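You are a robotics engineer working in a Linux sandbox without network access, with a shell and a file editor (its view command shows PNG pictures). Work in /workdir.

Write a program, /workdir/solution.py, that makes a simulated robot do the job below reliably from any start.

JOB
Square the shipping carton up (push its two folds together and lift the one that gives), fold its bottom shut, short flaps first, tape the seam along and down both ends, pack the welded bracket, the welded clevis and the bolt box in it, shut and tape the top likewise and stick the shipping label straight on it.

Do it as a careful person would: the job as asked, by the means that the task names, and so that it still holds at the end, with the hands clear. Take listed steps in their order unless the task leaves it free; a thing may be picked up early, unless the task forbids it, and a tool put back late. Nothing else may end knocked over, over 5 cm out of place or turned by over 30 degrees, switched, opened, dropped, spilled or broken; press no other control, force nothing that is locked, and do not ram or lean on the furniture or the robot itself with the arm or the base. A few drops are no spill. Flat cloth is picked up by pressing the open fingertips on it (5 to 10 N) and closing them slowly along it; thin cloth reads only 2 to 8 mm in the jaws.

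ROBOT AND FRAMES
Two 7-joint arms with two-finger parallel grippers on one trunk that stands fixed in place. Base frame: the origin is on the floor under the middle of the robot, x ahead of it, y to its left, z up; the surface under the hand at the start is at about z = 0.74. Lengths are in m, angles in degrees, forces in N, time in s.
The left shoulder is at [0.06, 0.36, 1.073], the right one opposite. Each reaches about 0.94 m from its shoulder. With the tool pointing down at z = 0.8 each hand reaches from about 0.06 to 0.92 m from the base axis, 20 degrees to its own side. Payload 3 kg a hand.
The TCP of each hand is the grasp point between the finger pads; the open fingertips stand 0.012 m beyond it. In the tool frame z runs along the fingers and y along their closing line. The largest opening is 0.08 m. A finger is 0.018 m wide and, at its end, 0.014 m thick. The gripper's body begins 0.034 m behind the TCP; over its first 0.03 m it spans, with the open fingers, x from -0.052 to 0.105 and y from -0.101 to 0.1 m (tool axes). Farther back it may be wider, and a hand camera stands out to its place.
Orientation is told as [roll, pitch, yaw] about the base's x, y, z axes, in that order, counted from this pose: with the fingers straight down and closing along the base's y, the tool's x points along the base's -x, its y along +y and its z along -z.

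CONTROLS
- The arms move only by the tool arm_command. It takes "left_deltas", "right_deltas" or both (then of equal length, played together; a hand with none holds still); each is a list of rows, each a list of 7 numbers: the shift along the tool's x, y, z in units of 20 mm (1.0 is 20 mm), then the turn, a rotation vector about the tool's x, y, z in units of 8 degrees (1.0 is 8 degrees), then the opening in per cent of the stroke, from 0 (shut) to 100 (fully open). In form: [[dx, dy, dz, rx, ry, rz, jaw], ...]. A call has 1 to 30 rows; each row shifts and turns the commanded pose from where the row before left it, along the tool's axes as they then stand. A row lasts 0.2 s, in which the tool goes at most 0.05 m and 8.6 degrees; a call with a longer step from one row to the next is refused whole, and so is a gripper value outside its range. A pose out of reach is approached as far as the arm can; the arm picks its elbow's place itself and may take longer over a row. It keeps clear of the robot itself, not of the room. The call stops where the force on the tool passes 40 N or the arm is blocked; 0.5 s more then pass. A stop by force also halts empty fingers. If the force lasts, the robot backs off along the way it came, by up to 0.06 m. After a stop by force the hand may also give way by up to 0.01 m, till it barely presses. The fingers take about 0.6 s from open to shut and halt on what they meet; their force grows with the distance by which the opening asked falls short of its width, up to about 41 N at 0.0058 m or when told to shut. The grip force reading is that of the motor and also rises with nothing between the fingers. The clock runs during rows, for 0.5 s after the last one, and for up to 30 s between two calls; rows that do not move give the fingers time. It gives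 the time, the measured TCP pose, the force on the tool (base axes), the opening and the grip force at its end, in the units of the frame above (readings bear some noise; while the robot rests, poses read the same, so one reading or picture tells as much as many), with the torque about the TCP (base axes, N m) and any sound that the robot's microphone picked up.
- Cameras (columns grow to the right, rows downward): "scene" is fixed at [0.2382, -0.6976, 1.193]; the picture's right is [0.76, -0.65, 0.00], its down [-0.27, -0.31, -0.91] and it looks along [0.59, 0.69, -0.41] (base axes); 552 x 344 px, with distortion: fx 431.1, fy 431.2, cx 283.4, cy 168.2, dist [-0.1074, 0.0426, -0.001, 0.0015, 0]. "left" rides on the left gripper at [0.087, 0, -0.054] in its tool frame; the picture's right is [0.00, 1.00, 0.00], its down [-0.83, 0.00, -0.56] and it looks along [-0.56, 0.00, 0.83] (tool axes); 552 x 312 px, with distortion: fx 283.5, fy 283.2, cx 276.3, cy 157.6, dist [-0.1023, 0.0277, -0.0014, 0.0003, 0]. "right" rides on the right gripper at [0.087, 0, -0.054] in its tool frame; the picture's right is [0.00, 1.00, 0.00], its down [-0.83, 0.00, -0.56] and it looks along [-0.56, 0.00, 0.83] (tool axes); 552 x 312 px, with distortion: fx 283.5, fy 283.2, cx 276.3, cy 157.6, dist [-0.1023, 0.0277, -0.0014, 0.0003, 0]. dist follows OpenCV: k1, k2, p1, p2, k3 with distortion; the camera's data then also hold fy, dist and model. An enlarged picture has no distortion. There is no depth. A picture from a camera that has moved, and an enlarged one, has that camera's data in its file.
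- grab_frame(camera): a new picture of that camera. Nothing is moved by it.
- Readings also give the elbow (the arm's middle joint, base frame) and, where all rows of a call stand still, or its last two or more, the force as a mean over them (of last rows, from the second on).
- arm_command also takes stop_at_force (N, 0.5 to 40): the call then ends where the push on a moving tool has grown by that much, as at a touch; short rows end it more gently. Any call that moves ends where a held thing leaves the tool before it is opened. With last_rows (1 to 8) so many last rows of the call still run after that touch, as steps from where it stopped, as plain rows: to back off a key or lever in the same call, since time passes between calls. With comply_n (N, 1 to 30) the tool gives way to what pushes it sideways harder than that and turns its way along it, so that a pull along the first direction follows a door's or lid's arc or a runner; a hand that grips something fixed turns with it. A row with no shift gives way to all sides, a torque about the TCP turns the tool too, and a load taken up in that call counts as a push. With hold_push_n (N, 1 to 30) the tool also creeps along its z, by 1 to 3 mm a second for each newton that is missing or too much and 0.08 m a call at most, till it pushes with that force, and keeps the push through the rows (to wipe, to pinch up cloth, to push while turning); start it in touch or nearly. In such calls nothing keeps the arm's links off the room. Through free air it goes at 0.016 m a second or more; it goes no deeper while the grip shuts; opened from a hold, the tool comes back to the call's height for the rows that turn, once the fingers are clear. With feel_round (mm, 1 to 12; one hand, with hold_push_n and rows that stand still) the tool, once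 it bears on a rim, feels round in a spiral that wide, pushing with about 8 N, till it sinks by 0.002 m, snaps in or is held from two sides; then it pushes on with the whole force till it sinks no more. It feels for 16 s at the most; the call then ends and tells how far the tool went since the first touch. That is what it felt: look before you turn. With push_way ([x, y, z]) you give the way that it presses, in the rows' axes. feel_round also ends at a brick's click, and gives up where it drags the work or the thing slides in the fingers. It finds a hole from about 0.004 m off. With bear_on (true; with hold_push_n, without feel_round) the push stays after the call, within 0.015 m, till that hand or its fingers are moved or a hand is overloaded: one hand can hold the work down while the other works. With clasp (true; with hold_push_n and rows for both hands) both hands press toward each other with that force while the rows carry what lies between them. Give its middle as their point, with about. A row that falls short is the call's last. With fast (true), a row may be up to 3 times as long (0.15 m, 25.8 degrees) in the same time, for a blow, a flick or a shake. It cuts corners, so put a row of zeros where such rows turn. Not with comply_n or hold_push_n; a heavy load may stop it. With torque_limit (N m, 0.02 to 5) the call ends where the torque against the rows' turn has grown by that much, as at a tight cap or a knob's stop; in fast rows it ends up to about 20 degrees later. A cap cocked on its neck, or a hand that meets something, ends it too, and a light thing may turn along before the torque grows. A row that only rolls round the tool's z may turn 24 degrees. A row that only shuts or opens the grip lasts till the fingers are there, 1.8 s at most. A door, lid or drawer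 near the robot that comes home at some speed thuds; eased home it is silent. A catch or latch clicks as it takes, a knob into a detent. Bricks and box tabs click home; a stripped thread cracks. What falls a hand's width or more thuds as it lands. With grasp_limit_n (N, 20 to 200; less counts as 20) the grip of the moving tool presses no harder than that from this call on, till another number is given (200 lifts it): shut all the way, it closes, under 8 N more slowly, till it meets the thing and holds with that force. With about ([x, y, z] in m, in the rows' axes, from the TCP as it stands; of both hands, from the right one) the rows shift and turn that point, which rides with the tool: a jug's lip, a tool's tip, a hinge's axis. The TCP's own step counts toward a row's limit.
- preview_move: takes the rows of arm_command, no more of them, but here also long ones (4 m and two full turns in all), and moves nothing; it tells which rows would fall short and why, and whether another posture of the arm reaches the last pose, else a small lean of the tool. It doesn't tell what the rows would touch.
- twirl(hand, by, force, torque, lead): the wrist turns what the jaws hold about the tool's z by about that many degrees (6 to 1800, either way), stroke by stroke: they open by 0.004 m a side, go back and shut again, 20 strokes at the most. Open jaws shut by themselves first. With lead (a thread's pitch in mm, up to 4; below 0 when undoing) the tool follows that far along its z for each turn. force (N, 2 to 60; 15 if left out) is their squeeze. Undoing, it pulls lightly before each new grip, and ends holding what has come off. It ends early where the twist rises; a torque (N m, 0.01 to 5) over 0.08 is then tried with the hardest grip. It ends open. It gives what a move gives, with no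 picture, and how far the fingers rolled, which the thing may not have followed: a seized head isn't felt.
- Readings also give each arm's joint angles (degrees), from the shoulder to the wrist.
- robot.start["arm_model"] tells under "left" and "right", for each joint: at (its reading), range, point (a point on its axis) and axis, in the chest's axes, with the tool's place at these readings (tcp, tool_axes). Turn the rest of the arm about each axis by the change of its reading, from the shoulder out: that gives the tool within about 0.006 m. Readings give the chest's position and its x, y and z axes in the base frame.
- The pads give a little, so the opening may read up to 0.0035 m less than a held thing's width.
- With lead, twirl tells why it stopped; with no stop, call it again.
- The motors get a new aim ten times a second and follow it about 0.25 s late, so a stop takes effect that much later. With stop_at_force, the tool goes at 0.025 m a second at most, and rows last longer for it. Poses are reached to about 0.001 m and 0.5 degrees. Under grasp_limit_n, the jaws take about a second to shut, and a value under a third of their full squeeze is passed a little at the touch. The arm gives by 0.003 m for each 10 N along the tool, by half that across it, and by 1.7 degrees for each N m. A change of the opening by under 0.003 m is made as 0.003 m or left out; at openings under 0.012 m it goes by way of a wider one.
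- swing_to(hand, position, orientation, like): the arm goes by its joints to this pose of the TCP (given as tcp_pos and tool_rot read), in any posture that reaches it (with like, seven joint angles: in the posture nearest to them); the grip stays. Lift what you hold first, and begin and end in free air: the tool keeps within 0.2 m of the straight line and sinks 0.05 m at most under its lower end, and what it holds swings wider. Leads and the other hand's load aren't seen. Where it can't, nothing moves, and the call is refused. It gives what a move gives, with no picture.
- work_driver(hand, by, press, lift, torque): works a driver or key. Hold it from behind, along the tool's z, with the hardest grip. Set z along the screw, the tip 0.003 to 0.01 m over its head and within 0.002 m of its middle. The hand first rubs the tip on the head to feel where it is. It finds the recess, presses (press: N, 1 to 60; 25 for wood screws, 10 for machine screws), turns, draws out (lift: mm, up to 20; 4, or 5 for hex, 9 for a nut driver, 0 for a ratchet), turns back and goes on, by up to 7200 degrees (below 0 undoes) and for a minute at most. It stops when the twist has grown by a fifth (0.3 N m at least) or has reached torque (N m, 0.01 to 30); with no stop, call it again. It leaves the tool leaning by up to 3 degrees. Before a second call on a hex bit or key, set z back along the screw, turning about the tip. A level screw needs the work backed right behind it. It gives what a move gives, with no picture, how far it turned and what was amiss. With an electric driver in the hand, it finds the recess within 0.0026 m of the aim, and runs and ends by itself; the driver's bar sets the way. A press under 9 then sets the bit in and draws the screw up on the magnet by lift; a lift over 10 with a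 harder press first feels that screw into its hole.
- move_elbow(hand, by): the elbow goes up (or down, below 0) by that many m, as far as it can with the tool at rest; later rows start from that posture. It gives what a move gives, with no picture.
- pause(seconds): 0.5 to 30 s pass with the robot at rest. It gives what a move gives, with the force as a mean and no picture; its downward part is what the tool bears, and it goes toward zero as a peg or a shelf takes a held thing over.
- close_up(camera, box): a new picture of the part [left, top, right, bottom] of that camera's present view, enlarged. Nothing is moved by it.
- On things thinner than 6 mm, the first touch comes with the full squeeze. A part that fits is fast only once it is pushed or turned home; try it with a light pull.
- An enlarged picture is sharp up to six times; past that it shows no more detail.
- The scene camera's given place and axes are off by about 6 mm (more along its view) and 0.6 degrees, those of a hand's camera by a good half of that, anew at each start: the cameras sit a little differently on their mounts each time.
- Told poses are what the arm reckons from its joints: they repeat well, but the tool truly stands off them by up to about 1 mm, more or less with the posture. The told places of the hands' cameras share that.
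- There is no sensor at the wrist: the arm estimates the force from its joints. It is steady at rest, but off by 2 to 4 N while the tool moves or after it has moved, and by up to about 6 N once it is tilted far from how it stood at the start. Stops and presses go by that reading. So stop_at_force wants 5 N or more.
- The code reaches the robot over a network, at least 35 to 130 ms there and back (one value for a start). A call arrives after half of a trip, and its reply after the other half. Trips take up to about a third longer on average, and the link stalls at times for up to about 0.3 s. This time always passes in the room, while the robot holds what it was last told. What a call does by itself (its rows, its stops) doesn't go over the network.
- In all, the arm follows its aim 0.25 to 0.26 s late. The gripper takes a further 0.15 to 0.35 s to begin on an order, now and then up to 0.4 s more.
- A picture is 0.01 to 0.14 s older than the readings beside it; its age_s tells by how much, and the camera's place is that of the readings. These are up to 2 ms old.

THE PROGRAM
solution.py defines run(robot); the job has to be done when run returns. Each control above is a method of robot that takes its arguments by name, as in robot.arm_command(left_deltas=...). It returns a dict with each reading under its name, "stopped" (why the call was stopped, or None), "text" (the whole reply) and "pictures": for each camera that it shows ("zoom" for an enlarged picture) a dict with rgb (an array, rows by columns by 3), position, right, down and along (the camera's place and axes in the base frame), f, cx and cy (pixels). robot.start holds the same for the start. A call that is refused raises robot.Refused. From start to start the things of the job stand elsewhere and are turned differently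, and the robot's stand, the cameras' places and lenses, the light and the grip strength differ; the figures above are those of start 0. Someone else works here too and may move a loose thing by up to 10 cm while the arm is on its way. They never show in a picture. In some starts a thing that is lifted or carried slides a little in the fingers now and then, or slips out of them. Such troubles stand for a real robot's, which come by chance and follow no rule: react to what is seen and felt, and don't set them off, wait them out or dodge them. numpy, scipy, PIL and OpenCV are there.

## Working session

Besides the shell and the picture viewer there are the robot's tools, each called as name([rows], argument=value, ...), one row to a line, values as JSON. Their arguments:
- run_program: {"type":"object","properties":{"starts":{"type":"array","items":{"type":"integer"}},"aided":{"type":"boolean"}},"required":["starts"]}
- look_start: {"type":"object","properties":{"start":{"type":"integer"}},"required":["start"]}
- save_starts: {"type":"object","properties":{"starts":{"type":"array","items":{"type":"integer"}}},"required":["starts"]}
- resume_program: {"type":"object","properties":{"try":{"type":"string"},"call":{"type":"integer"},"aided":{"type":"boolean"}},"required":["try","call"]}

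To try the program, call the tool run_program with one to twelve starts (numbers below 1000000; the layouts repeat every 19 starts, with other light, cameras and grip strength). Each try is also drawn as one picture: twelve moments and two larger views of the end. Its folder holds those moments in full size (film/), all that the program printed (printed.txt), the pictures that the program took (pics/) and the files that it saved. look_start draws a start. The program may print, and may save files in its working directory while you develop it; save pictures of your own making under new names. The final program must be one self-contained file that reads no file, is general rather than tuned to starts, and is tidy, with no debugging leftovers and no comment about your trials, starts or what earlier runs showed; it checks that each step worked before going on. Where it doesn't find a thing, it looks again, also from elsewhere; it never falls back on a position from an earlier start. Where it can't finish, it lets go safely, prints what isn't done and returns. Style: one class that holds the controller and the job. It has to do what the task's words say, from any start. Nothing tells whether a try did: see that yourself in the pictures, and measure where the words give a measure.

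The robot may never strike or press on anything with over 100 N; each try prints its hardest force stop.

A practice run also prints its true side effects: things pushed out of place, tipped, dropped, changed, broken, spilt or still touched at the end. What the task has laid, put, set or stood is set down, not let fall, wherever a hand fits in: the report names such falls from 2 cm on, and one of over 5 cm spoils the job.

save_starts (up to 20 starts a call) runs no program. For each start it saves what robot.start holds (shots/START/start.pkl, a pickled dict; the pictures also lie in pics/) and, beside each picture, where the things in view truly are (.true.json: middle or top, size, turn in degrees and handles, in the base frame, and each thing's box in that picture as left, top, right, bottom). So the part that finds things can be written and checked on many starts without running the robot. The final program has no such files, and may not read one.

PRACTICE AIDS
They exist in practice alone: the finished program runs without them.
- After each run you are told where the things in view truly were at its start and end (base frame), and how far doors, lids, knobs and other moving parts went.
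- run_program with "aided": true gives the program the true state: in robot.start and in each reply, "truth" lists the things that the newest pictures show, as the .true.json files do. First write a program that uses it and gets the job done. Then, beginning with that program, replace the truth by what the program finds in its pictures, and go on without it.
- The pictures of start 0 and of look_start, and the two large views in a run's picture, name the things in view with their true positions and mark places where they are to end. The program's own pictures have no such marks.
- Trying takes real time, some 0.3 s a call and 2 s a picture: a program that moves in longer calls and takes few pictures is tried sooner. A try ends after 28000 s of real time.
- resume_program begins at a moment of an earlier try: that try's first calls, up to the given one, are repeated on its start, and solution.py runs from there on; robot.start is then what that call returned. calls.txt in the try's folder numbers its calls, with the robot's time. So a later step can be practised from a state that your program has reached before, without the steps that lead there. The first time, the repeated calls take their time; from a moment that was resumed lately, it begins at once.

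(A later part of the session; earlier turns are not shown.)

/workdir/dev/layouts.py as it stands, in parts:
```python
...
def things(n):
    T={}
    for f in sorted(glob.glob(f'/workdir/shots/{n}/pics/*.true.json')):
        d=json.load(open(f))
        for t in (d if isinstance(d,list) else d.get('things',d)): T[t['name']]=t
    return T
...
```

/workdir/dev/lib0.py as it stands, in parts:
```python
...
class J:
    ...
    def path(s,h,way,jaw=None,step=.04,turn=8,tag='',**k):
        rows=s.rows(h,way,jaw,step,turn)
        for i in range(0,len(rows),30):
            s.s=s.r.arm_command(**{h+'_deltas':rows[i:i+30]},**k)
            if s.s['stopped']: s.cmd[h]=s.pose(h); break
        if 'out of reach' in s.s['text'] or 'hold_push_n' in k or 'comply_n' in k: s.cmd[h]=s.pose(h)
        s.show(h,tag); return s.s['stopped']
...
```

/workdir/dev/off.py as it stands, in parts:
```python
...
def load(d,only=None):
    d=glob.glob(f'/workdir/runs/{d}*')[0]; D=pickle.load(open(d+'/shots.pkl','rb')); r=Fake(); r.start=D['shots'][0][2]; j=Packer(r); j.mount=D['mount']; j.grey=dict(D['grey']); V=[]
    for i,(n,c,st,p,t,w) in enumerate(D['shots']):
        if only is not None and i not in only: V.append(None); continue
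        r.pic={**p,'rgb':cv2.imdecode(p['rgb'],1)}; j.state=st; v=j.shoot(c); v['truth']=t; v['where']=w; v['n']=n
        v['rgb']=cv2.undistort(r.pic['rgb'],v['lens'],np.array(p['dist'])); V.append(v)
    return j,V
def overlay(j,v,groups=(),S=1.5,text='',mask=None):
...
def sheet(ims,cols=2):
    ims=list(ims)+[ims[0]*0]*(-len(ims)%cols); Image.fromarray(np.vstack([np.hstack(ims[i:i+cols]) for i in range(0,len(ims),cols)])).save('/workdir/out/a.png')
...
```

```bash
cd /workdir; cat dev/lib0.py
```

```text
import numpy as np, pickle, json, cv2
from PIL import Image
from scipy.spatial.transform import Rotation as Rot
np.set_printoptions(precision=4,suppress=True,linewidth=160)
R0=np.diag([-1.,1,-1])
def rpy(r): return Rot.from_euler('xyz',r,degrees=True).as_matrix()@R0
def unit(v): v=np.array(v,float); return v/np.linalg.norm(v)
def frame(z,y):
    z=unit(z); y=np.array(y,float); y=unit(y-z*(y@z)); return np.column_stack([np.cross(y,z),y,z])
def rot(axis,deg): return Rot.from_rotvec(unit(axis)*np.radians(deg)).as_matrix()
CAM_P=np.array([0.087,0,-0.054]); CAM_R=np.array([[0,1,0],[-0.8276,0,-0.5613],[-0.5613,0,0.8276]]).T
class J:
    def __init__(s,robot):
        s.r=robot; s.s=robot.start; s.jaw={h:100*s.s[h+'_width']/.08 for h in('left','right')}
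        for h in s.jaw:
            if s.s[h+'_gripper_force']>10: s.jaw[h]=0
            s.jaw[h]=float(np.clip(s.jaw[h],0,100))
        s.cmd={h:s.pose(h) for h in s.jaw}; s.f=open('log.txt','w')
    def log(s,*a,**k): print(*a,file=s.f,flush=True,**k)
    def pose(s,h): return np.array(s.s[h+'_tcp_pos']),rpy(s.s[h+'_tool_rot'])
    def rows(s,h,way,jaw=None,step=.04,turn=8):
        p0,Ra=s.cmd[h]; rows=[]
        if jaw is not None: s.jaw[h]=jaw
        for p,R in way:
            p=p0 if p is None else np.array(p,float); R=Ra if R is None else R
            rv=Rot.from_matrix(Ra.T@R).as_rotvec()
            n=int(max(1,np.ceil(np.linalg.norm(p-p0)/step-1e-6),np.ceil(np.degrees(np.linalg.norm(rv))/turn-1e-6)))
            Rc=Ra
            for i in range(n):
                rows.append([float(v) for v in [*(Rc.T@(p-p0)/n/.02),*(np.degrees(rv)/n/8),s.jaw[h]]])
                Rc=Rc@Rot.from_rotvec(rv/n).as_matrix()
            p0,Ra=p,R
        s.cmd[h]=(p0,Ra)
        return rows
    def show(s,h,tag=''):
        d=s.s; e=1000*(s.pose(h)[0]-s.cmd[h][0]); er=np.degrees(Rot.from_matrix(s.pose(h)[1]@s.cmd[h][1].T).as_rotvec())
        f=lambda v,n=1:' '.join(f'{x:.{n}f}' for x in v)
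        s.log(f"{tag} t={d['time_s']} {h[0]} p={f(np.array(d[h+'_tcp_pos'])*1000)} e={f(e)} r={f(d[h+'_tool_rot'],0)} er={f(er)} F={f(d[h+'_force'])} T={f(d[h+'_ft_torque'],2)} w={d[h+'_width']*1000:.1f} g={d[h+'_gripper_force']} q={f(d[h+'_joint angles'],0)}", *[l[:150] for l in d['text'].split('\n') if not l.startswith(('left_','right_','time_s','chest','left joints','right joints'))])
    def both(s,wl,wr,jl=None,jr=None,tag='',**k):
        A=s.rows('left',wl,jl,1,99); B=s.rows('right',wr,jr,1,99)
        for i in range(0,len(A),30):
            s.s=s.r.arm_command(left_deltas=A[i:i+30],right_deltas=B[i:i+30],**k)
            if s.s['stopped']: s.cmd={h:s.pose(h) for h in s.cmd}; break
        s.show('left',tag); s.show('right',tag); return s.s['stopped']
    def by(s,h,d,R=None,**k): return s.go(h,s.cmd[h][0]+d,R,**k)
    def path(s,h,way,jaw=None,step=.04,turn=8,tag='',**k):
        rows=s.rows(h,way,jaw,step,turn)
        for i in range(0,len(rows),30):
            s.s=s.r.arm_command(**{h+'_deltas':rows[i:i+30]},**k)
            if s.s['stopped']: s.cmd[h]=s.pose(h); break
        if 'out of reach' in s.s['text'] or 'hold_push_n' in k or 'comply_n' in k: s.cmd[h]=s.pose(h)
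        s.show(h,tag); return s.s['stopped']
    def go(s,h,p=None,R=None,**k): return s.path(h,[(p,R)],**k)
    def grip(s,h,jaw,**k): return s.go(h,jaw=jaw,tag='grip',**k)
    def swing(s,h,p,R,like=None):
        o=Rot.from_matrix(R@R0.T).as_euler('xyz',degrees=True)
        k={} if like is None else dict(like=[float(v) for v in like])
        s.s=s.r.swing_to(hand=h,position=[float(v) for v in p],orientation=[float(v) for v in o],**k); s.cmd[h]=s.pose(h); s.show(h,'swing')
    def save(s,p,name):
        Image.fromarray(p['rgb']).save(name+'.png')
        json.dump({k:(v.tolist() if hasattr(v,'tolist') else v) for k,v in p.items() if k!='rgb'},open(name+'.json','w'))
    def zoom(s,cam,box,name):
        r=s.r.close_up(camera=cam,box=[int(b) for b in box]); s.save(r['pictures']['zoom'],'v_'+name); s.last=r; return r['pictures']['zoom']
    def pic(s,cam,name):
        r=s.r.grab_frame(camera=cam); s.save(r['pictures'][cam],'v_'+name); s.last=r; return r['pictures'][cam]
    def truth(s,*names,short=False):
        for t in s.last.get('truth',[]):
            if any(n in t['name'] for n in names):
                if short and 'now' in t: s.log(t['name'].replace('shipping carton ',''),t['now'],end='; ')
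                else: s.log('   ',{k:v for k,v in t.items() if k!='box'})
        if short: s.log()
    def look_pose(s,eye,at,right):
        a=unit(np.array(at)-eye); r=np.array(right,float); r=unit(r-a*(a@r)); C=np.column_stack([r,np.cross(a,r),a])
        R=C@CAM_R.T; return np.array(eye)-R@CAM_P,R
    def zoom_at(s,cam,at,size,name):
        if cam=='scene': c=s.r.start['pictures']['scene'] if 'scene' in s.r.start.get('pictures',{}) else s.pic('scene','sc'); P,C,f,cx,cy=c['position'],np.column_stack([c['right'],c['down'],c['along']]),c['f'],c['cx'],c['cy']; H=344
        else:
            p,R=s.pose(cam); P=p+R@CAM_P; C=R@CAM_R; f,cx,cy=283.5,276,157;H=312
        v=C.T@(np.array(at)-P); x=v[:2]/v[2]; x=x*(1-0.1*(x@x)); u,w=f*x[0]+cx,f*x[1]+cy; hw=f*size/v[2]/2; hh=hw*H/552
        return s.zoom(cam,[max(0,u-hw),max(0,w-hh),min(552,u+hw),min(H,w+hh)],name)
    def T(s,name): return next((t for t in s.last.get('truth',[]) if t['name']==('shipping carton '+name).strip()),None)
    def arc(s,f,n,**k):
        w=[f(i/n) for i in range(1,n+1)]; return s.both([a for a,b in w],[b for a,b in w],**k)
    def move2(s,a,b,step=.04,**k):
        A,B=s.cmd['left'],s.cmd['right']
        rv=lambda R1,R2: Rot.from_matrix(R2@R1.T).as_rotvec()
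        ra,rb=rv(A[1],a[1]),rv(B[1],b[1])
        n=int(np.ceil(max(np.linalg.norm(a[0]-A[0])/step,np.linalg.norm(b[0]-B[0])/step,np.linalg.norm(ra)/.14,np.linalg.norm(rb)/.14,1e-3)))
        return s.arc(lambda t:((A[0]+(a[0]-A[0])*t,Rot.from_rotvec(ra*t).as_matrix()@A[1]),(B[0]+(b[0]-B[0])*t,Rot.from_rotvec(rb*t).as_matrix()@B[1])),n,**k)
    def ang(s,*n):
        s.last=s.r.grab_frame(camera="scene"); s.truth(*n,short=True)
def clasp(c,gap,ang,beta=42):
    b=np.radians(beta); out=[]
    for sg in(1,-1):
        n=np.array([0,sg,0.]); up=np.array([0,0,1.]); z=-n*np.cos(b)-up*np.sin(b); x=n*np.sin(b)-up*np.cos(b); Q=rot([0,1,0],ang)
        out.append((np.array(c)+n*(gap+.015)+Q@up*.001,Q@np.column_stack([x,np.cross(z,x),z])))
    return out
def counter():
    import fcntl
    with open('/workdir/out/counter','r+') as f:
        fcntl.flock(f,fcntl.LOCK_EX); n=int(f.read()); f.seek(0); f.write(str(n+1)); return n
def shortflap(c,zh,s,h,g=25):
    out=[]
    for sg,yaw in((1,-g),(-1,180-g)):
        R=rpy([0,0,yaw]); inw=np.array([0,-sg,0.]); f=R[:,1]*np.sign(R[:,1]@inw)*.047; w=np.array([np.sign(R[0,0]),0,0])
        tip=np.array([c[0],c[1],zh+h])-inw*(.110-s); p=tip+[0,0,.012]-inw*(f@inw)-.004*w
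        out.append((p,R))
    return out
def longflap(c,zh,th,r=.055,beta=50,extra=0,half=.073):
    b=np.radians(beta); t=np.radians(th); out=[]; up=np.array([0,0,1.])
    for sg in(1,-1):
        n=np.array([0,sg,0.]); z=-n*np.cos(b)-up*np.sin(b); x=n*np.sin(b)-up*np.cos(b)
        m=n*np.cos(t)+up*np.sin(t); d=-n*np.sin(t)+up*np.cos(t)
        out.append((np.array([c[0],c[1],zh])+n*half+r*d+m*(.002+extra+.012*np.cos(t-b)+.009*abs(np.sin(t-b))),np.column_stack([x,np.cross(z,x),z])))
    return out
UP=np.array([0,0,1.])
def az(a): return np.array([np.cos(np.radians(a)),np.sin(np.radians(a)),0])
def hand(cam_az,lean=0):
    x=az(cam_az); return rot(np.cross(UP,x),lean)@np.column_stack([x,np.cross(-UP,x),-UP])
def touch(R,point,m,side=0,half=.04):
    """TCP such that the fingertip(s) just touch a plane through point with outer normal m"""
    n=R.T@m; c=np.array([-.009*np.tanh(n[0]*8),side*(half+.007)-(.007*np.tanh(n[1]*8) if side else 0),.012]); return point-R@c,R
class Box:
    def __init__(s,c,a,zw): s.c=np.array([c[0],c[1],zw]); s.a=a; s.e1=az(a); s.e2=az(a+90)
    def at(s,x,y,h=0): return s.c+s.e1*x+s.e2*y+UP*(.051+h)
    def short(s,sg,th,r=.05,off=0,lean=15,g=22,lat=.012):
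        t=np.radians(th); n=s.e1*sg; m=n*np.cos(t)+UP*np.sin(t); d=-n*np.sin(t)+UP*np.cos(t); R=hand(s.a+g-90*sg,lean)
        return touch(R,s.at(sg*.108,sg*lat,-.004)+r*d+m*(.002+off),m,-np.sign(R[:,1]@n))
    def long(s,sg,th,r=.055,off=0,lean=50,x=0):
        t=np.radians(th); n=s.e2*sg; m=n*np.cos(t)+UP*np.sin(t); d=-n*np.sin(t)+UP*np.cos(t)
        return touch(hand(s.a+90*sg,lean),s.at(x,sg*.073)+r*d+m*(.002+off),m)
def up(P,h): return P[0]+UP*h,P[1]
def boxof(j,zw=.866):
    f=j.T(''); a=(f['yaw']+90)%180-90; n=az(a+90); c=np.array(f['centre']); return Box(c+n*.0735*(1 if (np.array([.65,-.17,0])-c)@n>0 else -1),a,zw)
def F(j,tag,*n,pic=True):
    j.log(tag,j.s['time_s'],j.s['left_force'],j.s['right_force'],j.s['stopped'] or '','REACH' if 'reach' in j.s['text'] else '',end=' '); j.pic('scene',tag) if pic else setattr(j,'last',j.r.grab_frame(camera='scene')); j.truth(*(n or ['bottom flap']),short=True)
    t=j.T(''); t and j.log('      ',t['centre'],t['yaw'],t.get('tilt'))
    assert not j.s['stopped']
def gunpose(B,x,h,gam,y=0):
    g=np.radians(gam); X=np.cos(g)*UP-np.sin(g)*B.e1; R=np.column_stack([X,np.cross(B.e2,X),B.e2])
    return B.at(x,y,h+.002)-R@np.array([-.195,-.0335,0]),R
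def jawpath(j,h,way,**k):
    rows=[]
    for p,R,jaw in way: rows+=j.rows(h,[(p,R)],jaw)
    j.s=j.r.arm_command(**{h+'_deltas':rows},**k)
    if j.s['stopped']: j.cmd[h]=j.pose(h)
def hold(B,th,x=-.07,r=.055,off=0,lean=25,cross=60):
    t=np.radians(th); R=hand(B.a+cross+90,lean); y=.073-r*np.sin(t)+.002*np.cos(t); h=r*np.cos(t)+.002*np.sin(t)+off
    half=min(.04,(y+.003)/np.sin(np.radians(cross)))
    return B.at(x,0,h)-R@np.array([.009,0,.012]),R,half/.04*100
def gunpush(B,x,h,gam,ang,F=8,pt=(-.195,-.0335)):
    n=np.array([np.cos(np.radians(ang)),np.sin(np.radians(ang))]); g=np.radians(gam); X=np.array([-np.sin(g),np.cos(g)]); Y=np.array([np.cos(g),np.sin(g)])
    r=pt[0]*X+pt[1]*Y; rp=np.array([-r[1],r[0]]); d=(.00042*n+.022*rp*(rp@n))*F
    q=np.array([x,h])-d-r+(-.195*X-.0335*Y)
    return gunpose(B,q[0],q[1],gam)
def flipposes(c,a,phi,beta,gap):
    e2=az(a+90); out=[]; b=np.radians(beta); d=rot(e2,-phi)@UP
    for sg in(1,-1):
        n=sg*e2; z=-n*np.cos(b)-d*np.sin(b); x=-(n*np.sin(b)-d*np.cos(b)); R=np.column_stack([x,np.cross(z,x),z])
        out.append(touch(R,np.array(c)+n*gap,n))
    return out
def spread(B,sg,s,r=.058,off=0,lean=15):
    t=np.radians(s); n=B.e2*sg; d=n*np.sin(t)+UP*np.cos(t); m=-n*np.cos(t)+UP*np.sin(t)
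    return touch(hand(B.a+90*sg,lean),B.at(0,sg*.075)+r*d+m*(.002+off),m)
def lift(B,sg,s,off=0,lean=35):
    """finger side against the edge of a long flap that stands s degrees outward"""
    t=np.radians(s); n=B.e2*sg; R=hand(B.a+90*sg,lean); edge=B.at(0,sg*.0755)+.075*(n*np.sin(t)+UP*np.cos(t))
    if s<lean: return B.long(sg,-s,r=.066,off=off+.002,lean=lean)
    return edge+n*off-R@np.array([-.009,0,.003]),R
def short1(B,sg,th,off=0):
    t=np.radians(th); n=B.e1*sg; m=n*np.cos(t)+UP*np.sin(t); d=-n*np.sin(t)+UP*np.cos(t); r=np.interp(th,[0,50,90],[.066,.05,.05])
    return touch(hand(B.a+180),B.at(sg*.109,-.025,-.004)+r*d+m*(.002+off),m)
def catch(B,th,x=-.07,off=0):
    t=np.radians(th); n=B.e2; m=n*np.cos(t)+UP*np.sin(t); d=-n*np.sin(t)+UP*np.cos(t); R=hand(B.a+150,25)
    return touch(R,B.at(x,.075)+.055*d+m*(.002+off),m,np.sign(R[:,1]@n),0)
def across(B,x=-.075,h=0): 
    R=hand(B.a+150,25); return B.at(x,0,.002+h)-R@np.array([.009,0,.012]),R
def press(j,h,P,F,lim=.012):
    d=0; f0=j.s[h+'_force'][2]*0
    for k in range(3):
        f=j.s[h+'_force'][2]-f0
        if abs(f-F)<2: break
        d=np.clip(d+(F-f)/2400,-lim,lim); j.go(h,*up(P,-d),step=.003)
    return d
def pinchpose(tip,a,th):
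    """fingertips at tip, pointing along azimuth a and th degrees downward, closing in that vertical plane; camera on the left"""
    z=az(a)*np.cos(np.radians(th))-UP*np.sin(np.radians(th)); x=az(a+90); R=np.column_stack([x,np.cross(z,x),z]); return np.array(tip)-.012*z,R
```

```bash
cd /workdir; for r in 022 023 027 028 036 037 039 043 044 046; do echo "######## $r"; sed -n '/^def run(/,$p' runs/${r}_start0/solution.py; done
```

```text
######## 022
def run(robot):
    j=J(robot); tau=6; RL=rot([1,0,0],-tau)@rpy([0,0,-90]); RR=rot([1,0,0],tau)@rpy([0,0,90]); x=0.654
    show=j.show; j.show=lambda *a:None
    yl=-.075+0.117+.001; yr=-.075-0.2695-.001; zl=.7435+.0105; zr=.7487+.0105
    j.move2((np.array([x,yl+.006,.8]),RL),(np.array([x,yr-.006,.8]),RR)); j.move2((np.array([x,yl+.006,zl]),RL),(np.array([x,yr-.006,zr]),RR),step=.02)
    def at(th,sq):
        t=np.radians(th); d=0.15*(1-np.cos(min(t,1.05))); d2=0.15*(1-np.cos(t))-d
        away=max(0,.041-.058/np.tan(t))+np.interp(th,[95,120],[0,.12]); up=np.interp(th,[100,120],[0,.1])
        return (np.array([x-.5*up,yl-sq*np.cos(min(t,1.5))-d+away,zl+up]),RL),(np.array([x,yr+d2+sq*np.cos(t),zr+.15*(np.sin(t)-np.sin(np.radians(2)))-sq*np.sin(t)]),RR)
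    sq=0; th0=2
    j.move2(*at(2,0))
    for th,ft in[(2,12),(2.5,22),(5,24),(10,24),(15,22),(20,20),(27,16),(34,14),(41,13),(48,13),(55,13),(61,13),(67,13),(73,13),(80,13),(87,13),(95,13),(103,12),(111,10),(120,8),(130,6),(138,5),(125,5),(110,5),(95,4)]:
        F=np.array(j.s['right_force'][1:])@[-np.cos(np.radians(th0)),np.sin(np.radians(th0))]
        s1=sq+np.clip((ft-F)/2200,-.006,.008)
        j.arc(lambda t:at(th0+(th-th0)*t,sq+(s1-sq)*t),4); sq,th0=s1,th
        L,R=j.pose('left')[0],j.pose('right')[0]
        if th<48: continue
        j.log(th,'sq %.1f'%(sq*1e3),'FL',j.s['left_force'][1:],'FR',j.s['right_force'][1:],'y %.1f %.1f z %.1f'%(L[1]*1e3,R[1]*1e3,R[2]*1e3),j.s['stopped'] or '',end=' ')
        if j.s['stopped']: return
        if th in(61,73,87,103,120,138): j.pic('scene','b%03d'%th); j.truth('left wall','right wall',short=True)
        else: j.log()
    j.by('right',[0,-.005,.03],step=.005)
    j.pic('scene','e'); j.truth('wall',short=True); j.log(j.T(''))
######## 023
def run(robot):
    j=J(robot); show=j.show; j.show=lambda *a:None
    j.by('left',[0,.01,.08]); j.by('right',[0,-.08,0.02])
    c=np.array([.654,-.169,.74+.085]); 
    a,b=clasp(c+[0,0,.06],.114+.03,-45); j.jaw={'left':70,'right':70}; j.move2(a,b)
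    j.move2(*clasp(c,.114+.015,-45)); j.show=show
    j.move2(*clasp(c,.114-.001,-45),step=.003,tag='touch')
    j.move2(*clasp(c,.114-.006,-45),step=.003,tag='sq'); j.pic('scene','a'); j.truth('wall',short=True)
    j.move2(*clasp(c+[0,0,.09],.114-.006,-45),step=.02,tag='lift'); j.pic('scene','b'); j.truth('wall',short=True)
    j.arc(lambda t:clasp(c+[0,0,.09],.114-.006,-45+90*t),15,tag='turn'); j.pic('scene','c'); j.truth('wall',short=True); j.log(j.T(''))
    c2=np.array([.654+.008,-.169,.74+.1255])
    j.move2(*clasp(c2,.114-.006,45),step=.01,tag='down'); j.pic('scene','d'); j.truth('wall',short=True); j.log(j.T(''))
    j.show=lambda *a:None
    j.move2(*clasp(c2,.114+.02,45),step=.005); j.move2(*clasp(c2+[0,0,.15],.114+.04,0))
    j.pic('scene','e'); j.truth('carton',short=True); j.log(j.T(''))
######## 027
def run(robot):
    j=J(robot); show=j.show; j.show=lambda *a:None
    c=np.array([.6525,-.169]); j.jaw={'left':100,'right':100}
    def F(tag,*n):
        j.log(tag,j.s['left_force'],j.s['right_force'],j.s['stopped'] or '','REACH' if 'reach' in j.s['text'] else '',end=' '); j.pic('scene',tag); j.truth(*(n or ['bottom flap']),short=True)
        assert not j.s["stopped"]
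    B=Box(c,-90,.866)
    S=lambda *a,**k:(B.short(-1,*a,lean=0,lat=0,**k),B.short(1,*a,lean=0,lat=0,**k))
    j.move2(*[up(P,.08) for P in S(0,off=.015)]); j.move2(*S(0,off=.015),step=.02); show('left'); show('right'); F('a1')
    j.move2(*S(0,off=.002),step=.01); th0=0
    for th in(45,90,120):
        j.arc(lambda t:S(th0+(th-th0)*t),8); th0=th; F('b%03d'%th)
    j.arc(lambda t:S(120-65*t,off=.004*t),8); j.move2(*[up(P,.08) for P in S(55,off=.004)]); F('c0','bottom flap','wall'); j.log(j.T(''))
    j.jaw['right']=40
    j.move2((np.array([.6,.1,1.08]),hand(100,15)),(np.array([c[0]-.075,c[1],1.05]),hand(-90)))
    j.go('right',[c[0]-.074,c[1],.972]); j.grip('right',0)
    p,R=j.cmd['right']; c3=np.r_[c,p[2]]
    j.path('right',[(c3+rot([0,0,1],a)@(p-c3),rot([0,0,1],a)@R) for a in np.arange(5,71,5)])
    j.grip('right',60); j.by('right',[0,0,.07]); F('c1','wall'); j.log(j.T(''))
    B=boxof(j); R=hand(B.a-90); j.log(B.c,B.a); j.jaw['right']=100
    j.move2(up(B.long(1,0,off=.06,lean=55),.08),(B.at(0,-.04,.11),R)); j.move2(B.long(1,0,off=.015,lean=55),(B.at(0,-.04,.06),R))
    j.go('right',B.at(0,-.04,.012-.002),step=.008); F('c2')
    th0=0; j.go('left',*B.long(1,0,off=.002,lean=55))
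    for th in(15,40,70):
        j.path('left',[B.long(1,t,lean=55) for t in np.linspace(th0,th,6)[1:]]); th0=th; F('d%03d'%th)
    j.by('right',[0,0,.1],step=.02); F('e0'); j.log(j.T(''))
######## 028
def run(robot):
    j=J(robot); show=j.show; j.show=lambda *a:None
    B=Box([.6471,-.1679],-20,.866); R=hand(B.a-90); j.jaw={'left':100,'right':100}
    j.move2(up(B.long(1,0,off=.06,lean=55),.08),(B.at(0,-.04,.11),R)); j.move2(B.long(1,0,r=.066,off=.015,lean=55),(B.at(0,-.04,.06),R))
    j.go('right',B.at(0,-.04,.012-.002),step=.008); F(j,'c2')
    j.go('right',B.at(0,-.04,.012-.02),step=.005); F(j,'c3')
    P=lambda t:B.long(1,t,lean=55,r=np.interp(t,[0,50,90],[.066,.048,.048]))
    th0=0; j.go('left',*B.long(1,0,r=.066,off=.002,lean=55))
    for th in(15,30,50):
        j.path('left',[P(t) for t in np.linspace(th0,th,6)[1:]]); th0=th; F(j,'d%03d'%th)
    j.by('right',[0,0,.12],step=.02); F(j,'e0')
    j.move2(P(50),up(B.long(-1,0,off=.06,lean=55),.1)); j.move2(P(50),B.long(-1,0,off=.012,lean=55,r=.066)); j.move2(P(50),B.long(-1,0,off=.002,lean=55,r=.066)); F(j,'e1')
    Q=lambda t:B.long(-1,t,lean=55,r=np.interp(t,[0,50,90],[.066,.048,.048]))
    j.arc(lambda t:(P(50+20*t),Q(50*t)),10); F(j,'f0')
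    j.arc(lambda t:(P(70+22*t),Q(50+42*t)),10); F(j,'f1')
    j.arc(lambda t:(up(P(92-50*t),.01*t),up(Q(92-50*t),.01*t)),8); F(j,'f2')
######## 036
def run(robot):
    j=J(robot); show=j.show; j.show=lambda *a:None
    B=Box([.646,-.1765],-20,.866); show('left'); show('right')
    j.go('left',[.6,.1,1.1],hand(200,0))
    j.go('right',[.62,-.40,1.03],gunpose(B,0,0,60)[1]); j.go('right',[.68,-.45,1.0],hand(190)); g=np.array([.6948,-.482,.769])
    j.go('right',g+[0,0,.03]); j.go('right',g+[0,0,-.002],step=.005); show('right','gun down'); j.grip('right',100); j.by('right',[0,0,.12]); j.pic('right','a0'); j.truth('gun')
    a=-20; c=np.r_[B.c[:2],.836]; j.jaw={'left':60,'right':60}
    j.move2((c+[0,.22,.2],hand(235,0)),(c+[0,-.22,.2],hand(125,0)))
    j.move2(*flipposes(c+[0,0,.15],a,0,30,.14)); j.move2(*flipposes(c,a,0,30,.095)); F(j,'a1','wall')
    j.move2(*flipposes(c,a,0,30,.075),step=.004); show('left','t'); show('right','t')
    j.move2(*flipposes(c,a,0,30,.069),step=.003); show('left','s'); show('right','s')
    c1=np.r_[.655,-.17,.94]
    j.move2(*flipposes(c1,a,0,30,.069),step=.02); F(j,'a2','wall')
    be=lambda p:np.interp(p,[0,90,120,180],[30,10,0,-45])
    for p0 in(0,60,120):
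        j.arc(lambda t:flipposes(c1,a+(p0+60*t)/180*10,p0+60*t,be(p0+60*t),.069),12); F(j,'b%03d'%(p0+60),'wall'); show('left'); show('right')
    c2=np.r_[.655,-.17,.83]
    j.move2(*flipposes(c2,-10,180,-45,.069),step=.015); F(j,'c0','wall'); show('left'); show('right')
    j.move2(*flipposes(c2-[0,0,.008],-10,180,-45,.069),step=.003); F(j,'c1','wall'); show('left'); show('right')
    j.move2(*flipposes(c2-[0,0,.008],-10,180,-45,.1),step=.005); j.move2(*flipposes(c2+[0,0,.15],-10,180,-45,.13)); F(j,'c2','carton')
    j.go('left',*j.look_pose(np.array([.55,.15,.95]),[.66,.15,.76],[0,-1,0])); j.pic('left','d0'); j.truth('weld','bolt')
    for n in('welded bracket','welded clevis','bolt box'):
        t=[t for t in j.last['truth'] if t['name']==n]
        if t: j.zoom_at('left',t[0]['centre'],.16,'e_'+n[-4:].strip())
######## 037
def run(robot):
    j=J(robot); show=j.show; j.show=lambda *a:None
    B=Box([.6553,-.1687],-10,.792); j.jaw={'left':80,'right':80}
    S=lambda s,**k:(spread(B,1,s,**k),spread(B,-1,s,**k))
    j.move2(*[up(P,.06) for P in S(0,off=.012)]); j.move2(*S(0,off=.012),step=.02); F(j,'a0','top flap'); s0=0
    for s in(30,60,90,110,125,135,145):
        j.arc(lambda t:S(s0+(s-s0)*t),6); s0=s; F(j,'b%03d'%s,'top flap',pic=s in(90,135))
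        if j.s['left_force'][2]>14: break
    j.arc(lambda t:S(s0-60*t),8); j.move2(*[up(P,.08) for P in S(s0-60)]); F(j,'c0','top flap')
######## 039
def run(robot):
    j=J(robot); show=j.show; j.show=lambda h,*a:(show(h,*a) if j.s['stopped'] or 'reach' in j.s['text'] or 'short' in j.s['text'] else 0)
    B=Box([.652,-.1827],-4,.792); j.jaw={'left':100,'right':100}
    j.move2(([.55,.3,1.05],hand(180)),([.55,-.35,1.05],hand(180)))
    def yawto(h,p,a0,a1,l0=0,l1=0): j.path(h,[(j.cmd[h][0]+(p-j.cmd[h][0])*t,hand(a0+(a1-a0)*t,l0+(l1-l0)*t)) for t in(.34,.67,1)])
    def where(h,n,c):
        j.pic(h,'w'); t=[t for t in j.last['truth'] if t['name']==n]; j.log(n,t and (t[0]['centre'],t[0]['yaw'])); return np.array(t[0]['centre'][:2]) if t else np.array(c)
    def pick(h,n,c,a,z,w,lean=0,d=0):
        j.jaw[h]=w; R=hand(a,lean); yawto(h,np.r_[c,z]-R[:,2]*.12,180,a,0,lean); c=where(h,n,c); p=np.r_[c,z]+az(a)*d
        j.path(h,[(p-R[:,2]*.06,None),(p,None)],step=.02); j.grip(h,0); show(h,'got'); j.by(h,[0,0,.04],step=.01)
    def put(name,a,l,slot,cam,w):
        j.go('right',np.r_[j.cmd['right'][0][:2],.99]); p=B.at(*slot,0); yawto('right',np.r_[p[:2],.99],a,cam,l,0)
        j.go('right',np.r_[p[:2],.83],step=.02); j.go('right',np.r_[p[:2],.807],step=.004); F(j,name+'1','top flap',pic=False); show('right')
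        j.pic('right',name+'2'); j.truth('clevis','bolt'); j.grip('right',w); j.pic('right',name+'3'); j.truth('clevis','bolt')
        j.go('right',np.r_[p[:2],.99],step=.03); yawto('right',np.array([.6,-.1,1.02]),cam,180)
    pick('left','welded clevis',[.589,-.005],90,.758,100,20); j.by('left',[0,.04,.08]); p=np.array([.68,.1,.759]); j.go('left',p+[0,0,.08]); j.go('left',p,step=.01); j.grip('left',100); j.by('left',[0,.03,.1]); yawto('left',np.array([.5,.45,1.05]),90,180,20)
    pick('right','welded clevis',p[:2],180,.784,60); put('b',180,0,(.044,-.033),B.a+180,45)
    pick('right','bolt box',[.536,.135],117,.774,85,25,.02); put('c',117,25,(-.03,0),B.a+360,68)
    j.go('right',*j.look_pose(B.at(-.02,0,.25),B.at(0,0,-.1),-B.e2)); j.pic('right','d'); j.truth('weld','bolt'); F(j,'e','top flap')
######## 043
def run(robot):
    j=J(robot); show=j.show; j.show=lambda h,*a:(show(h,*a) if j.s['stopped'] or 'reach' in j.s['text'] or 'short' in j.s['text'] else 0)
    B=Box([.6513,-.1847],-4,.792); j.jaw={'left':80,'right':80}
    j.swing('right',[.55,-.25,1.05],hand(180),like=[-20,15,30,120,-10,50,10]); show('right','sw')
    H=touch(hand(B.a+90,45),B.at(0,.072,.002),UP); j.go('left',*up(H,.1),jaw=5); j.go('left',*up(H,.01),step=.02); j.go('left',*up(H,-.009),step=.004); F(j,'a','top flap'); j.jaw['right']=60
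    for sg in(-1,1):
        j.go('right',*up(short1(B,sg,0,.012),.04)); j.go('right',*short1(B,sg,0,.012),step=.02); j.go('right',*short1(B,sg,0,.002)); th0=0
        for th in(25,60,120):
            j.path('right',[short1(B,sg,t) for t in np.linspace(th0,th,9)[1:]]); th0=th; F(j,'a%d%03d'%(sg+1,th),'top flap',pic=th>100)
        j.path('right',[short1(B,sg,t,.004) for t in np.linspace(120,55,6)[1:]]); j.go('right',np.r_[j.cmd['right'][0][:2],.96])
    j.by('left',[0,0,.08]); j.jaw={'left':80,'right':80}
    S=lambda s,**k:(lift(B,1,s,**k),lift(B,-1,s,**k))
    j.move2(*[up(P,.12) for P in S(78,off=.012)]); j.move2(*S(78,off=.012),step=.02); F(j,'b0','top flap',pic=False)
    j.arc(lambda t:S(82-82*t),20); F(j,'b1','top flap',pic=False)
    j.arc(lambda t:S(35*t,off=.008*t),6); j.move2(*[up(P,.08) for P in S(35,off=.008)]); F(j,'d0','top flap')
    j.jaw={'left':100,'right':100}; B=boxof(j,.792); j.log(B.c,B.a)
    R=hand(B.a-90); P=lambda t,sg=1,**k:B.long(sg,t,lean=55,r=np.interp(t,[0,50,90],[.066,.048,.048]),**k)
    j.move2(up(P(-35,off=.03),.1),(B.at(0,-.04,.13),R)); j.move2(P(-35,off=.01),(B.at(0,-.04,.06),R),step=.02)
    j.go('right',B.at(0,-.04,-.008),step=.008); F(j,'d1','top flap'); th0=-35
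    for th in(0,28):
        j.path('left',[P(t) for t in np.linspace(th0,th,7)[1:]]); th0=th; F(j,'e%03d'%(th+50),'top flap',pic=th>0)
    j.by('right',[0,0,.12],step=.02); F(j,'f0','top flap',pic=False)
    j.path('left',[P(t) for t in np.linspace(28,88,10)[1:]]); F(j,'f1','top flap')
    j.go('right',*up(P(-35,-1,off=.03),.1)); j.go('right',*P(-35,-1,off=.01),step=.02); th0=-35
    for th in(0,45,92):
        j.path('right',[P(t,-1) for t in np.linspace(th0,th,9)[1:]]); th0=th; F(j,'g%03d'%th,'top flap',pic=th>50)
    j.move2(P(95),P(95,-1)); F(j,'g100','top flap',pic=False)
    j.arc(lambda t:(up(P(92-55*t),.01*t),up(P(92-55*t,-1),.01*t)),8); j.move2(up(P(37),.1),up(P(37,-1),.1)); F(j,'h','top flap')
######## 044
def run(robot):
    j=J(robot); show=j.show; j.show=lambda h,*a:(show(h,*a) if j.s['stopped'] or 'reach' in j.s['text'] or 'short' in j.s['text'] else 0)
    B=Box([.6503,-.1847],-4,.792); j.jaw={'left':100,'right':100}
    P=lambda t,sg=1,**k:B.long(sg,t,lean=np.interp(t,[-30,0],[35,50]),r=np.interp(t,[0,50,90],[.066,.05,.05]),**k)
    j.cmd['left']=B.long(1,28,lean=55,r=.056)
    j.go('right',*up(P(-32,-1,off=.02),.08)); j.go('right',*P(-32,-1,off=.008),step=.02)
    j.path('right',[P(t,-1) for t in np.linspace(-32,28,11)[1:]]); F(j,'a0','top flap',pic=False)
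    j.arc(lambda t:(P(28+32*t),P(28+32*t,-1)),6); F(j,'a1','top flap',pic=False)
    j.jaw['right']=60
    j.arc(lambda t:(P(60+33*t),P(60+33*t,-1)),6); F(j,'a2','top flap')
    press(j,'right',P(93,-1),10)
    j.path('left',[up(P(t),.004) for t in(80,65,50,35,18)]); j.go('left',*up(P(18,off=.01),.02),jaw=0); F(j,'a3','top flap',pic=False)
    j.go('left',*catch(B,18,off=.012)); F(j,'a4','top flap')
    j.path('left',[catch(B,t) for t in np.linspace(18,88,13)]); F(j,'a5','top flap')
    j.go('left',*across(B,h=.001),jaw=45,step=.005); press(j,'left',across(B),11); F(j,'a6','top flap')
    j.by('right',[0,-.02,.1],step=.02); F(j,'a7','top flap'); B=boxof(j,.792); B=Box(B.c+B.e2*.003,B.a,.792-.0015); j.log(B.c,B.a)
    g=np.array([.6948,-.480,.769]); j.go('right',g+[0,0,.15],hand(190),jaw=100); j.go('right',g,step=.02); j.grip('right',0); show('right','gun'); j.by('right',[0,0,.2])
    j.go('right',[.62,-.40,1.03],gunpose(B,0,0,60)[1]); j.go('right',*gunpose(B,.135,.08,5,-.1)); show('right','b')
    def go(W,tag='',**k):
        j.path('right',W,step=.008,**k); f=np.array(j.s['right_force']); p,R=j.pose('right'); r=p+R@[-.195,-.0335,0]-B.at(0,0,.002)
        j.log(tag,j.s['time_s'],'at %.1f %.1f'%(r@B.e1*1e3,r[2]*1e3),'F %.1f %.1f'%(f@B.e1,f[2]),'L',j.s['left_force'],[l[:90] for l in j.s['text'].split('\n') if 'heard' in l or 'stopped' in l or 'reach' in l],np.round(j.s['right_joint angles']))
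        assert not j.s['stopped']
    G=lambda *a,**k:gunpush(B,*a,**k)
    j.go('right',*gunpose(B,.14,.03,-5)); go([G(.135,-.07,-10,0,0)],'near'); go([G(.1235,-.07,-10,0)],'touch'); j.pic('scene','b0')
    for h in(-.05,-.025,-.002): go([G(.1235,h,-10,0)],'wall')
    go([G(.111+.0125*np.cos(np.radians(t)),.0125*np.sin(np.radians(t)),-10,t,F=6) for t in range(10,91,10)],'edge')
    for x,g in((.09,-8),(.05,-5),(.0,0)): go([G(x,.012,g,90)],'top')
    F(j,'b1','top flap'); j.by('left',[0,0,.03],step=.01); F(j,'b2','top flap',pic=False)
    j.jaw['left']=100; Q=B.long(1,90,r=.024,lean=45); j.path('left',[(j.cmd['left'][0]+B.e2*.06,None),up(Q,.03)]); j.go('left',*up(Q,-.001),step=.01); press(j,'left',Q,15); F(j,'b3','top flap',pic=False)
    for x,g in((-.05,10),(-.107,20)): go([G(x,.012,g,90)],'top')
    go([G(-.115,.013,25,90,0),G(-.127,.008,35,90,0),G(-.132,-.006,48,90,0),G(-.132,-.02,48,90,0)],'edge')
    go([G(-.118,-.02,48,90,0)],'in'); go([G(-.118,-.06,48,90,0)],'down'); j.pic('scene','c0')
    for g in(41,33): go([G(-.1135,-.035,g,180,6,pt=(-.1845,-.0085))],'cut%d'%g)
    go([G(-.16,-.05,33,180,0)],'away'); go([G(-.17,.05,10,180,0)],'away'); j.by('left',[0,0,.08]); j.go('right',*G(-.05,.08,0,180,0)); j.by('right',-B.e2*.15); F(j,'c1','top flap')
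    j.go('right',[.62,-.40,1.03],gunpose(B,0,0,60)[1]); j.go('right',[.68,-.45,1.0],hand(190))
    g=np.array([.6948,-.480,.769]); j.go('right',g+[0,0,.03]); j.go('right',g+[0,0,-.002],step=.005); j.grip('right',100); j.by('right',[0,0,.25])
    j.go('left',*j.look_pose(np.array([.62,.14,.95]),[.79,.14,.815],[0,-1,0])); j.pic('left','d0'); j.zoom_at('left',[.79,.14,.815],.16,'d1'); j.truth('label')
    j.go('left',*j.look_pose(np.array([.76,.3,.87]),[.78,.14,.815],[1,0,0])); j.zoom_at('left',[.79,.14,.815],.16,'d2')
    j.go('right',*j.look_pose(B.at(0,-.05,.25),B.at(0,0,0),B.e1)); j.pic('right','d3')
######## 046
def run(robot):
    j=J(robot); B=Box([.6523,-.1817],-4,.792)
    j.go('right',*j.look_pose(np.array([.66,-.42,.93]),B.at(0,0,0.02),[1,0,0]))
    j.by('left',[-.05,0,.1])
    e=np.array([.763,.14,.815]); H=e+[.038,0,0]
    hp=lambda H,a,th,d=.022:pinchpose(H-d*(az(a)*np.cos(np.radians(th))-UP*np.sin(np.radians(th))),a,th)
    j.go('left',*pinchpose(e+[-.06,0,.08],0,36),jaw=60)
    j.go('left',*pinchpose(e+[-.03,0,0.008],0,36),step=.02)
    j.go('left',*hp(H+UP*.001,0,36),step=.01); j.grip('left',0); j.pic('left','a0')
    j.path('left',[hp(H+d,0,36) for d in([-.005,0,.02],[-.015,0,.05],[-.03,0,.12])],step=.01); j.pic('left','a1'); j.truth('label')
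    y=.0
    E=B.at(.057,y,.002)
    def lay(psi,up_=0): return hp(E+.076*(-B.e1*np.cos(np.radians(psi))+UP*np.sin(np.radians(psi)))+UP*up_,B.a,np.interp(psi,[0,50],[55,33]))
    j.go('left',*lay(50,.06)); j.go('left',*lay(50,.01),step=.02); j.zoom_at('right',B.at(0,0,.03),.3,'b0'); j.truth('label')
    for i,ps in enumerate(([50,45,40,35],[30,25,20,15],[10,5,2,0])):
        j.path('left',[lay(p) for p in ps],step=.005); j.zoom_at('right',B.at(0,0,.03),.3,'b%d'%(i+1)); j.truth('label')
    j.go('left',*lay(0,-.002),step=.002); j.truth('label')
    j.grip('left',12); j.zoom_at('right',B.at(0,0,.03),.3,'c0'); j.truth('label')
    for i in range(3):
        j.by('left',-j.cmd['left'][1][:,2]*.012,step=.004); j.zoom_at('right',B.at(0,0,.03),.3,'c%d'%(i+1)); j.truth('label')
    j.by('left',[-.03,0,.06]); j.zoom_at('right',B.at(0,0,.03),.3,'c5'); j.truth('label')
```

```bash
cd /workdir; cat > /tmp/t1.py <<'E'
exec(open('/workdir/dev/off.py').read())
ims=[]
for d in('048_start10','048_start26','048_start12','048_start5'):
    j,V=load(d,only=(0,6,8))
    for i in (0,8):
        ims.append(overlay(j,V[i],S=1.3,text=d+str(i)))
sheet(ims)
E
python3 /tmp/t1.py; python3 - <<'E'
import sys; sys.path.insert(0,'/workdir/dev')
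import layouts
for n in range(19):
    T=layouts.things(n)
    if n==0: print([ (k,{a:b for a,b in v.items() if a not in('box','name')}) for k,v in T.items()])
E
```

```text
[('shipping carton', {'centre': [0.73, -0.075, 0.742], 'size': [0.22, 0.101, 0.004], 'yaw': -90.0, 'tilt': 0, 'foot_top_z': [0.74, 0.743]}), ('welded bracket', {'centre': [0.712, 0.127, 0.759], 'size': [0.08, 0.05, 0.038], 'yaw': -101.0, 'tilt': 0, 'foot_top_z': [0.74, 0.778]}), ('shipping carton inside', {'top': [0.685, -0.075, 0.818], 'size': [0.208, 0.138], 'yaw': -90.0}), ('welded clevis', {'centre': [0.706, 0.284, 0.759], 'size': [0.066, 0.048, 0.039], 'yaw': 32.0, 'tilt': 0, 'foot_top_z': [0.74, 0.779]}), ('bolt box', {'centre': [0.587, 0.106, 0.756], 'size': [0.07, 0.045, 0.032], 'yaw': 147.0, 'tilt': 0, 'foot_top_z': [0.74, 0.772]}), ('shipping label', {'centre': [0.82, 0.14, 0.815], 'size': [0.076, 0.114, 0.0], 'yaw': -90.0, 'tilt': 0, 'foot_top_z': [0.814, 0.816]}), ('shipping carton back bottom flap', {'centre': [0.641, -0.225, 0.751], 'handles': [[0.612, -0.26, 0.751]], 'moves': 'turns', 'axis': [0.0, -1.0, 0.0], 'pivot': [0.679, -0.225, 0.751], 'now': 0.0, 'shut_open': [90.0, 0.0]}), ('shipping carton right bottom flap', {'centre': [0.645, -0.26, 0.744], 'handles': [[0.615, -0.236, 0.744]], 'moves': 'turns', 'axis': [0.0, 1.0, -0.03], 'pivot': [0.683, -0.26, 0.744], 'now': -0.0, 'shut_open': [90.0, 0.0]}), ('shipping carton back wall', {'centre': [0.73, -0.225, 0.751], 'moves': 'turns', 'axis': [-1.0, 0.0, 0.0], 'pivot': [0.73, -0.335, 0.749], 'now': 178.0, 'shut_open': [90.0, 0.0]}), ('shipping carton right wall', {'centre': [0.73, -0.26, 0.744], 'moves': 'turns', 'axis': [-1.0, 0.0, 0.0], 'pivot': [0.73, -0.185, 0.743], 'now': 2.0, 'shut_open': [90.0, 0.0]}), ('shipping carton front bottom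 flap', {'centre': [0.641, -0.075, 0.742], 'handles': [[0.611, -0.039, 0.742]], 'moves': 'turns', 'axis': [0.0, 1.0, 0.0], 'pivot': [0.679, -0.075, 0.742], 'now': 0.0, 'shut_open': [90.0, 0.0]}), ('shipping carton left bottom flap', {'centre': [0.645, -0.04, 0.748], 'handles': [[0.615, -0.064, 0.749]], 'moves': 'turns', 'axis': [0.0, -1.0, 0.03], 'pivot': [0.683, -0.04, 0.748], 'now': 0.0, 'shut_open': [90.0, 0.0]}), ('shipping carton back top flap', {'centre': [0.819, -0.225, 0.751], 'handles': [[0.849, -0.225, 0.751]], 'moves': 'turns', 'axis': [0.0, 1.0, 0.0], 'pivot': [0.781, -0.225, 0.751], 'now': 0.0, 'shut_open': [90.0, 0.0]}), ('shipping carton right top flap', {'centre': [0.815, -0.26, 0.744], 'handles': [[0.845, -0.26, 0.744]], 'moves': 'turns', 'axis': [0.0, -1.0, 0.03], 'pivot': [0.777, -0.26, 0.744], 'now': -0.0, 'shut_open': [90.0, 0.0]}), ('label feeder', {'centre': [0.846, 0.14, 0.777], 'size': [0.12, 0.118, 0.075], 'yaw': -90.0, 'tilt': 0, 'foot_top_z': [0.74, 0.815]}), ('shipping carton left wall', {'centre': [0.73, -0.04, 0.748], 'moves': 'turns', 'axis': [-1.0, 0.0, 0.0], 'pivot': [0.73, -0.115, 0.749], 'now': 2.0, 'shut_open': [90.0, 0.0]})]
```

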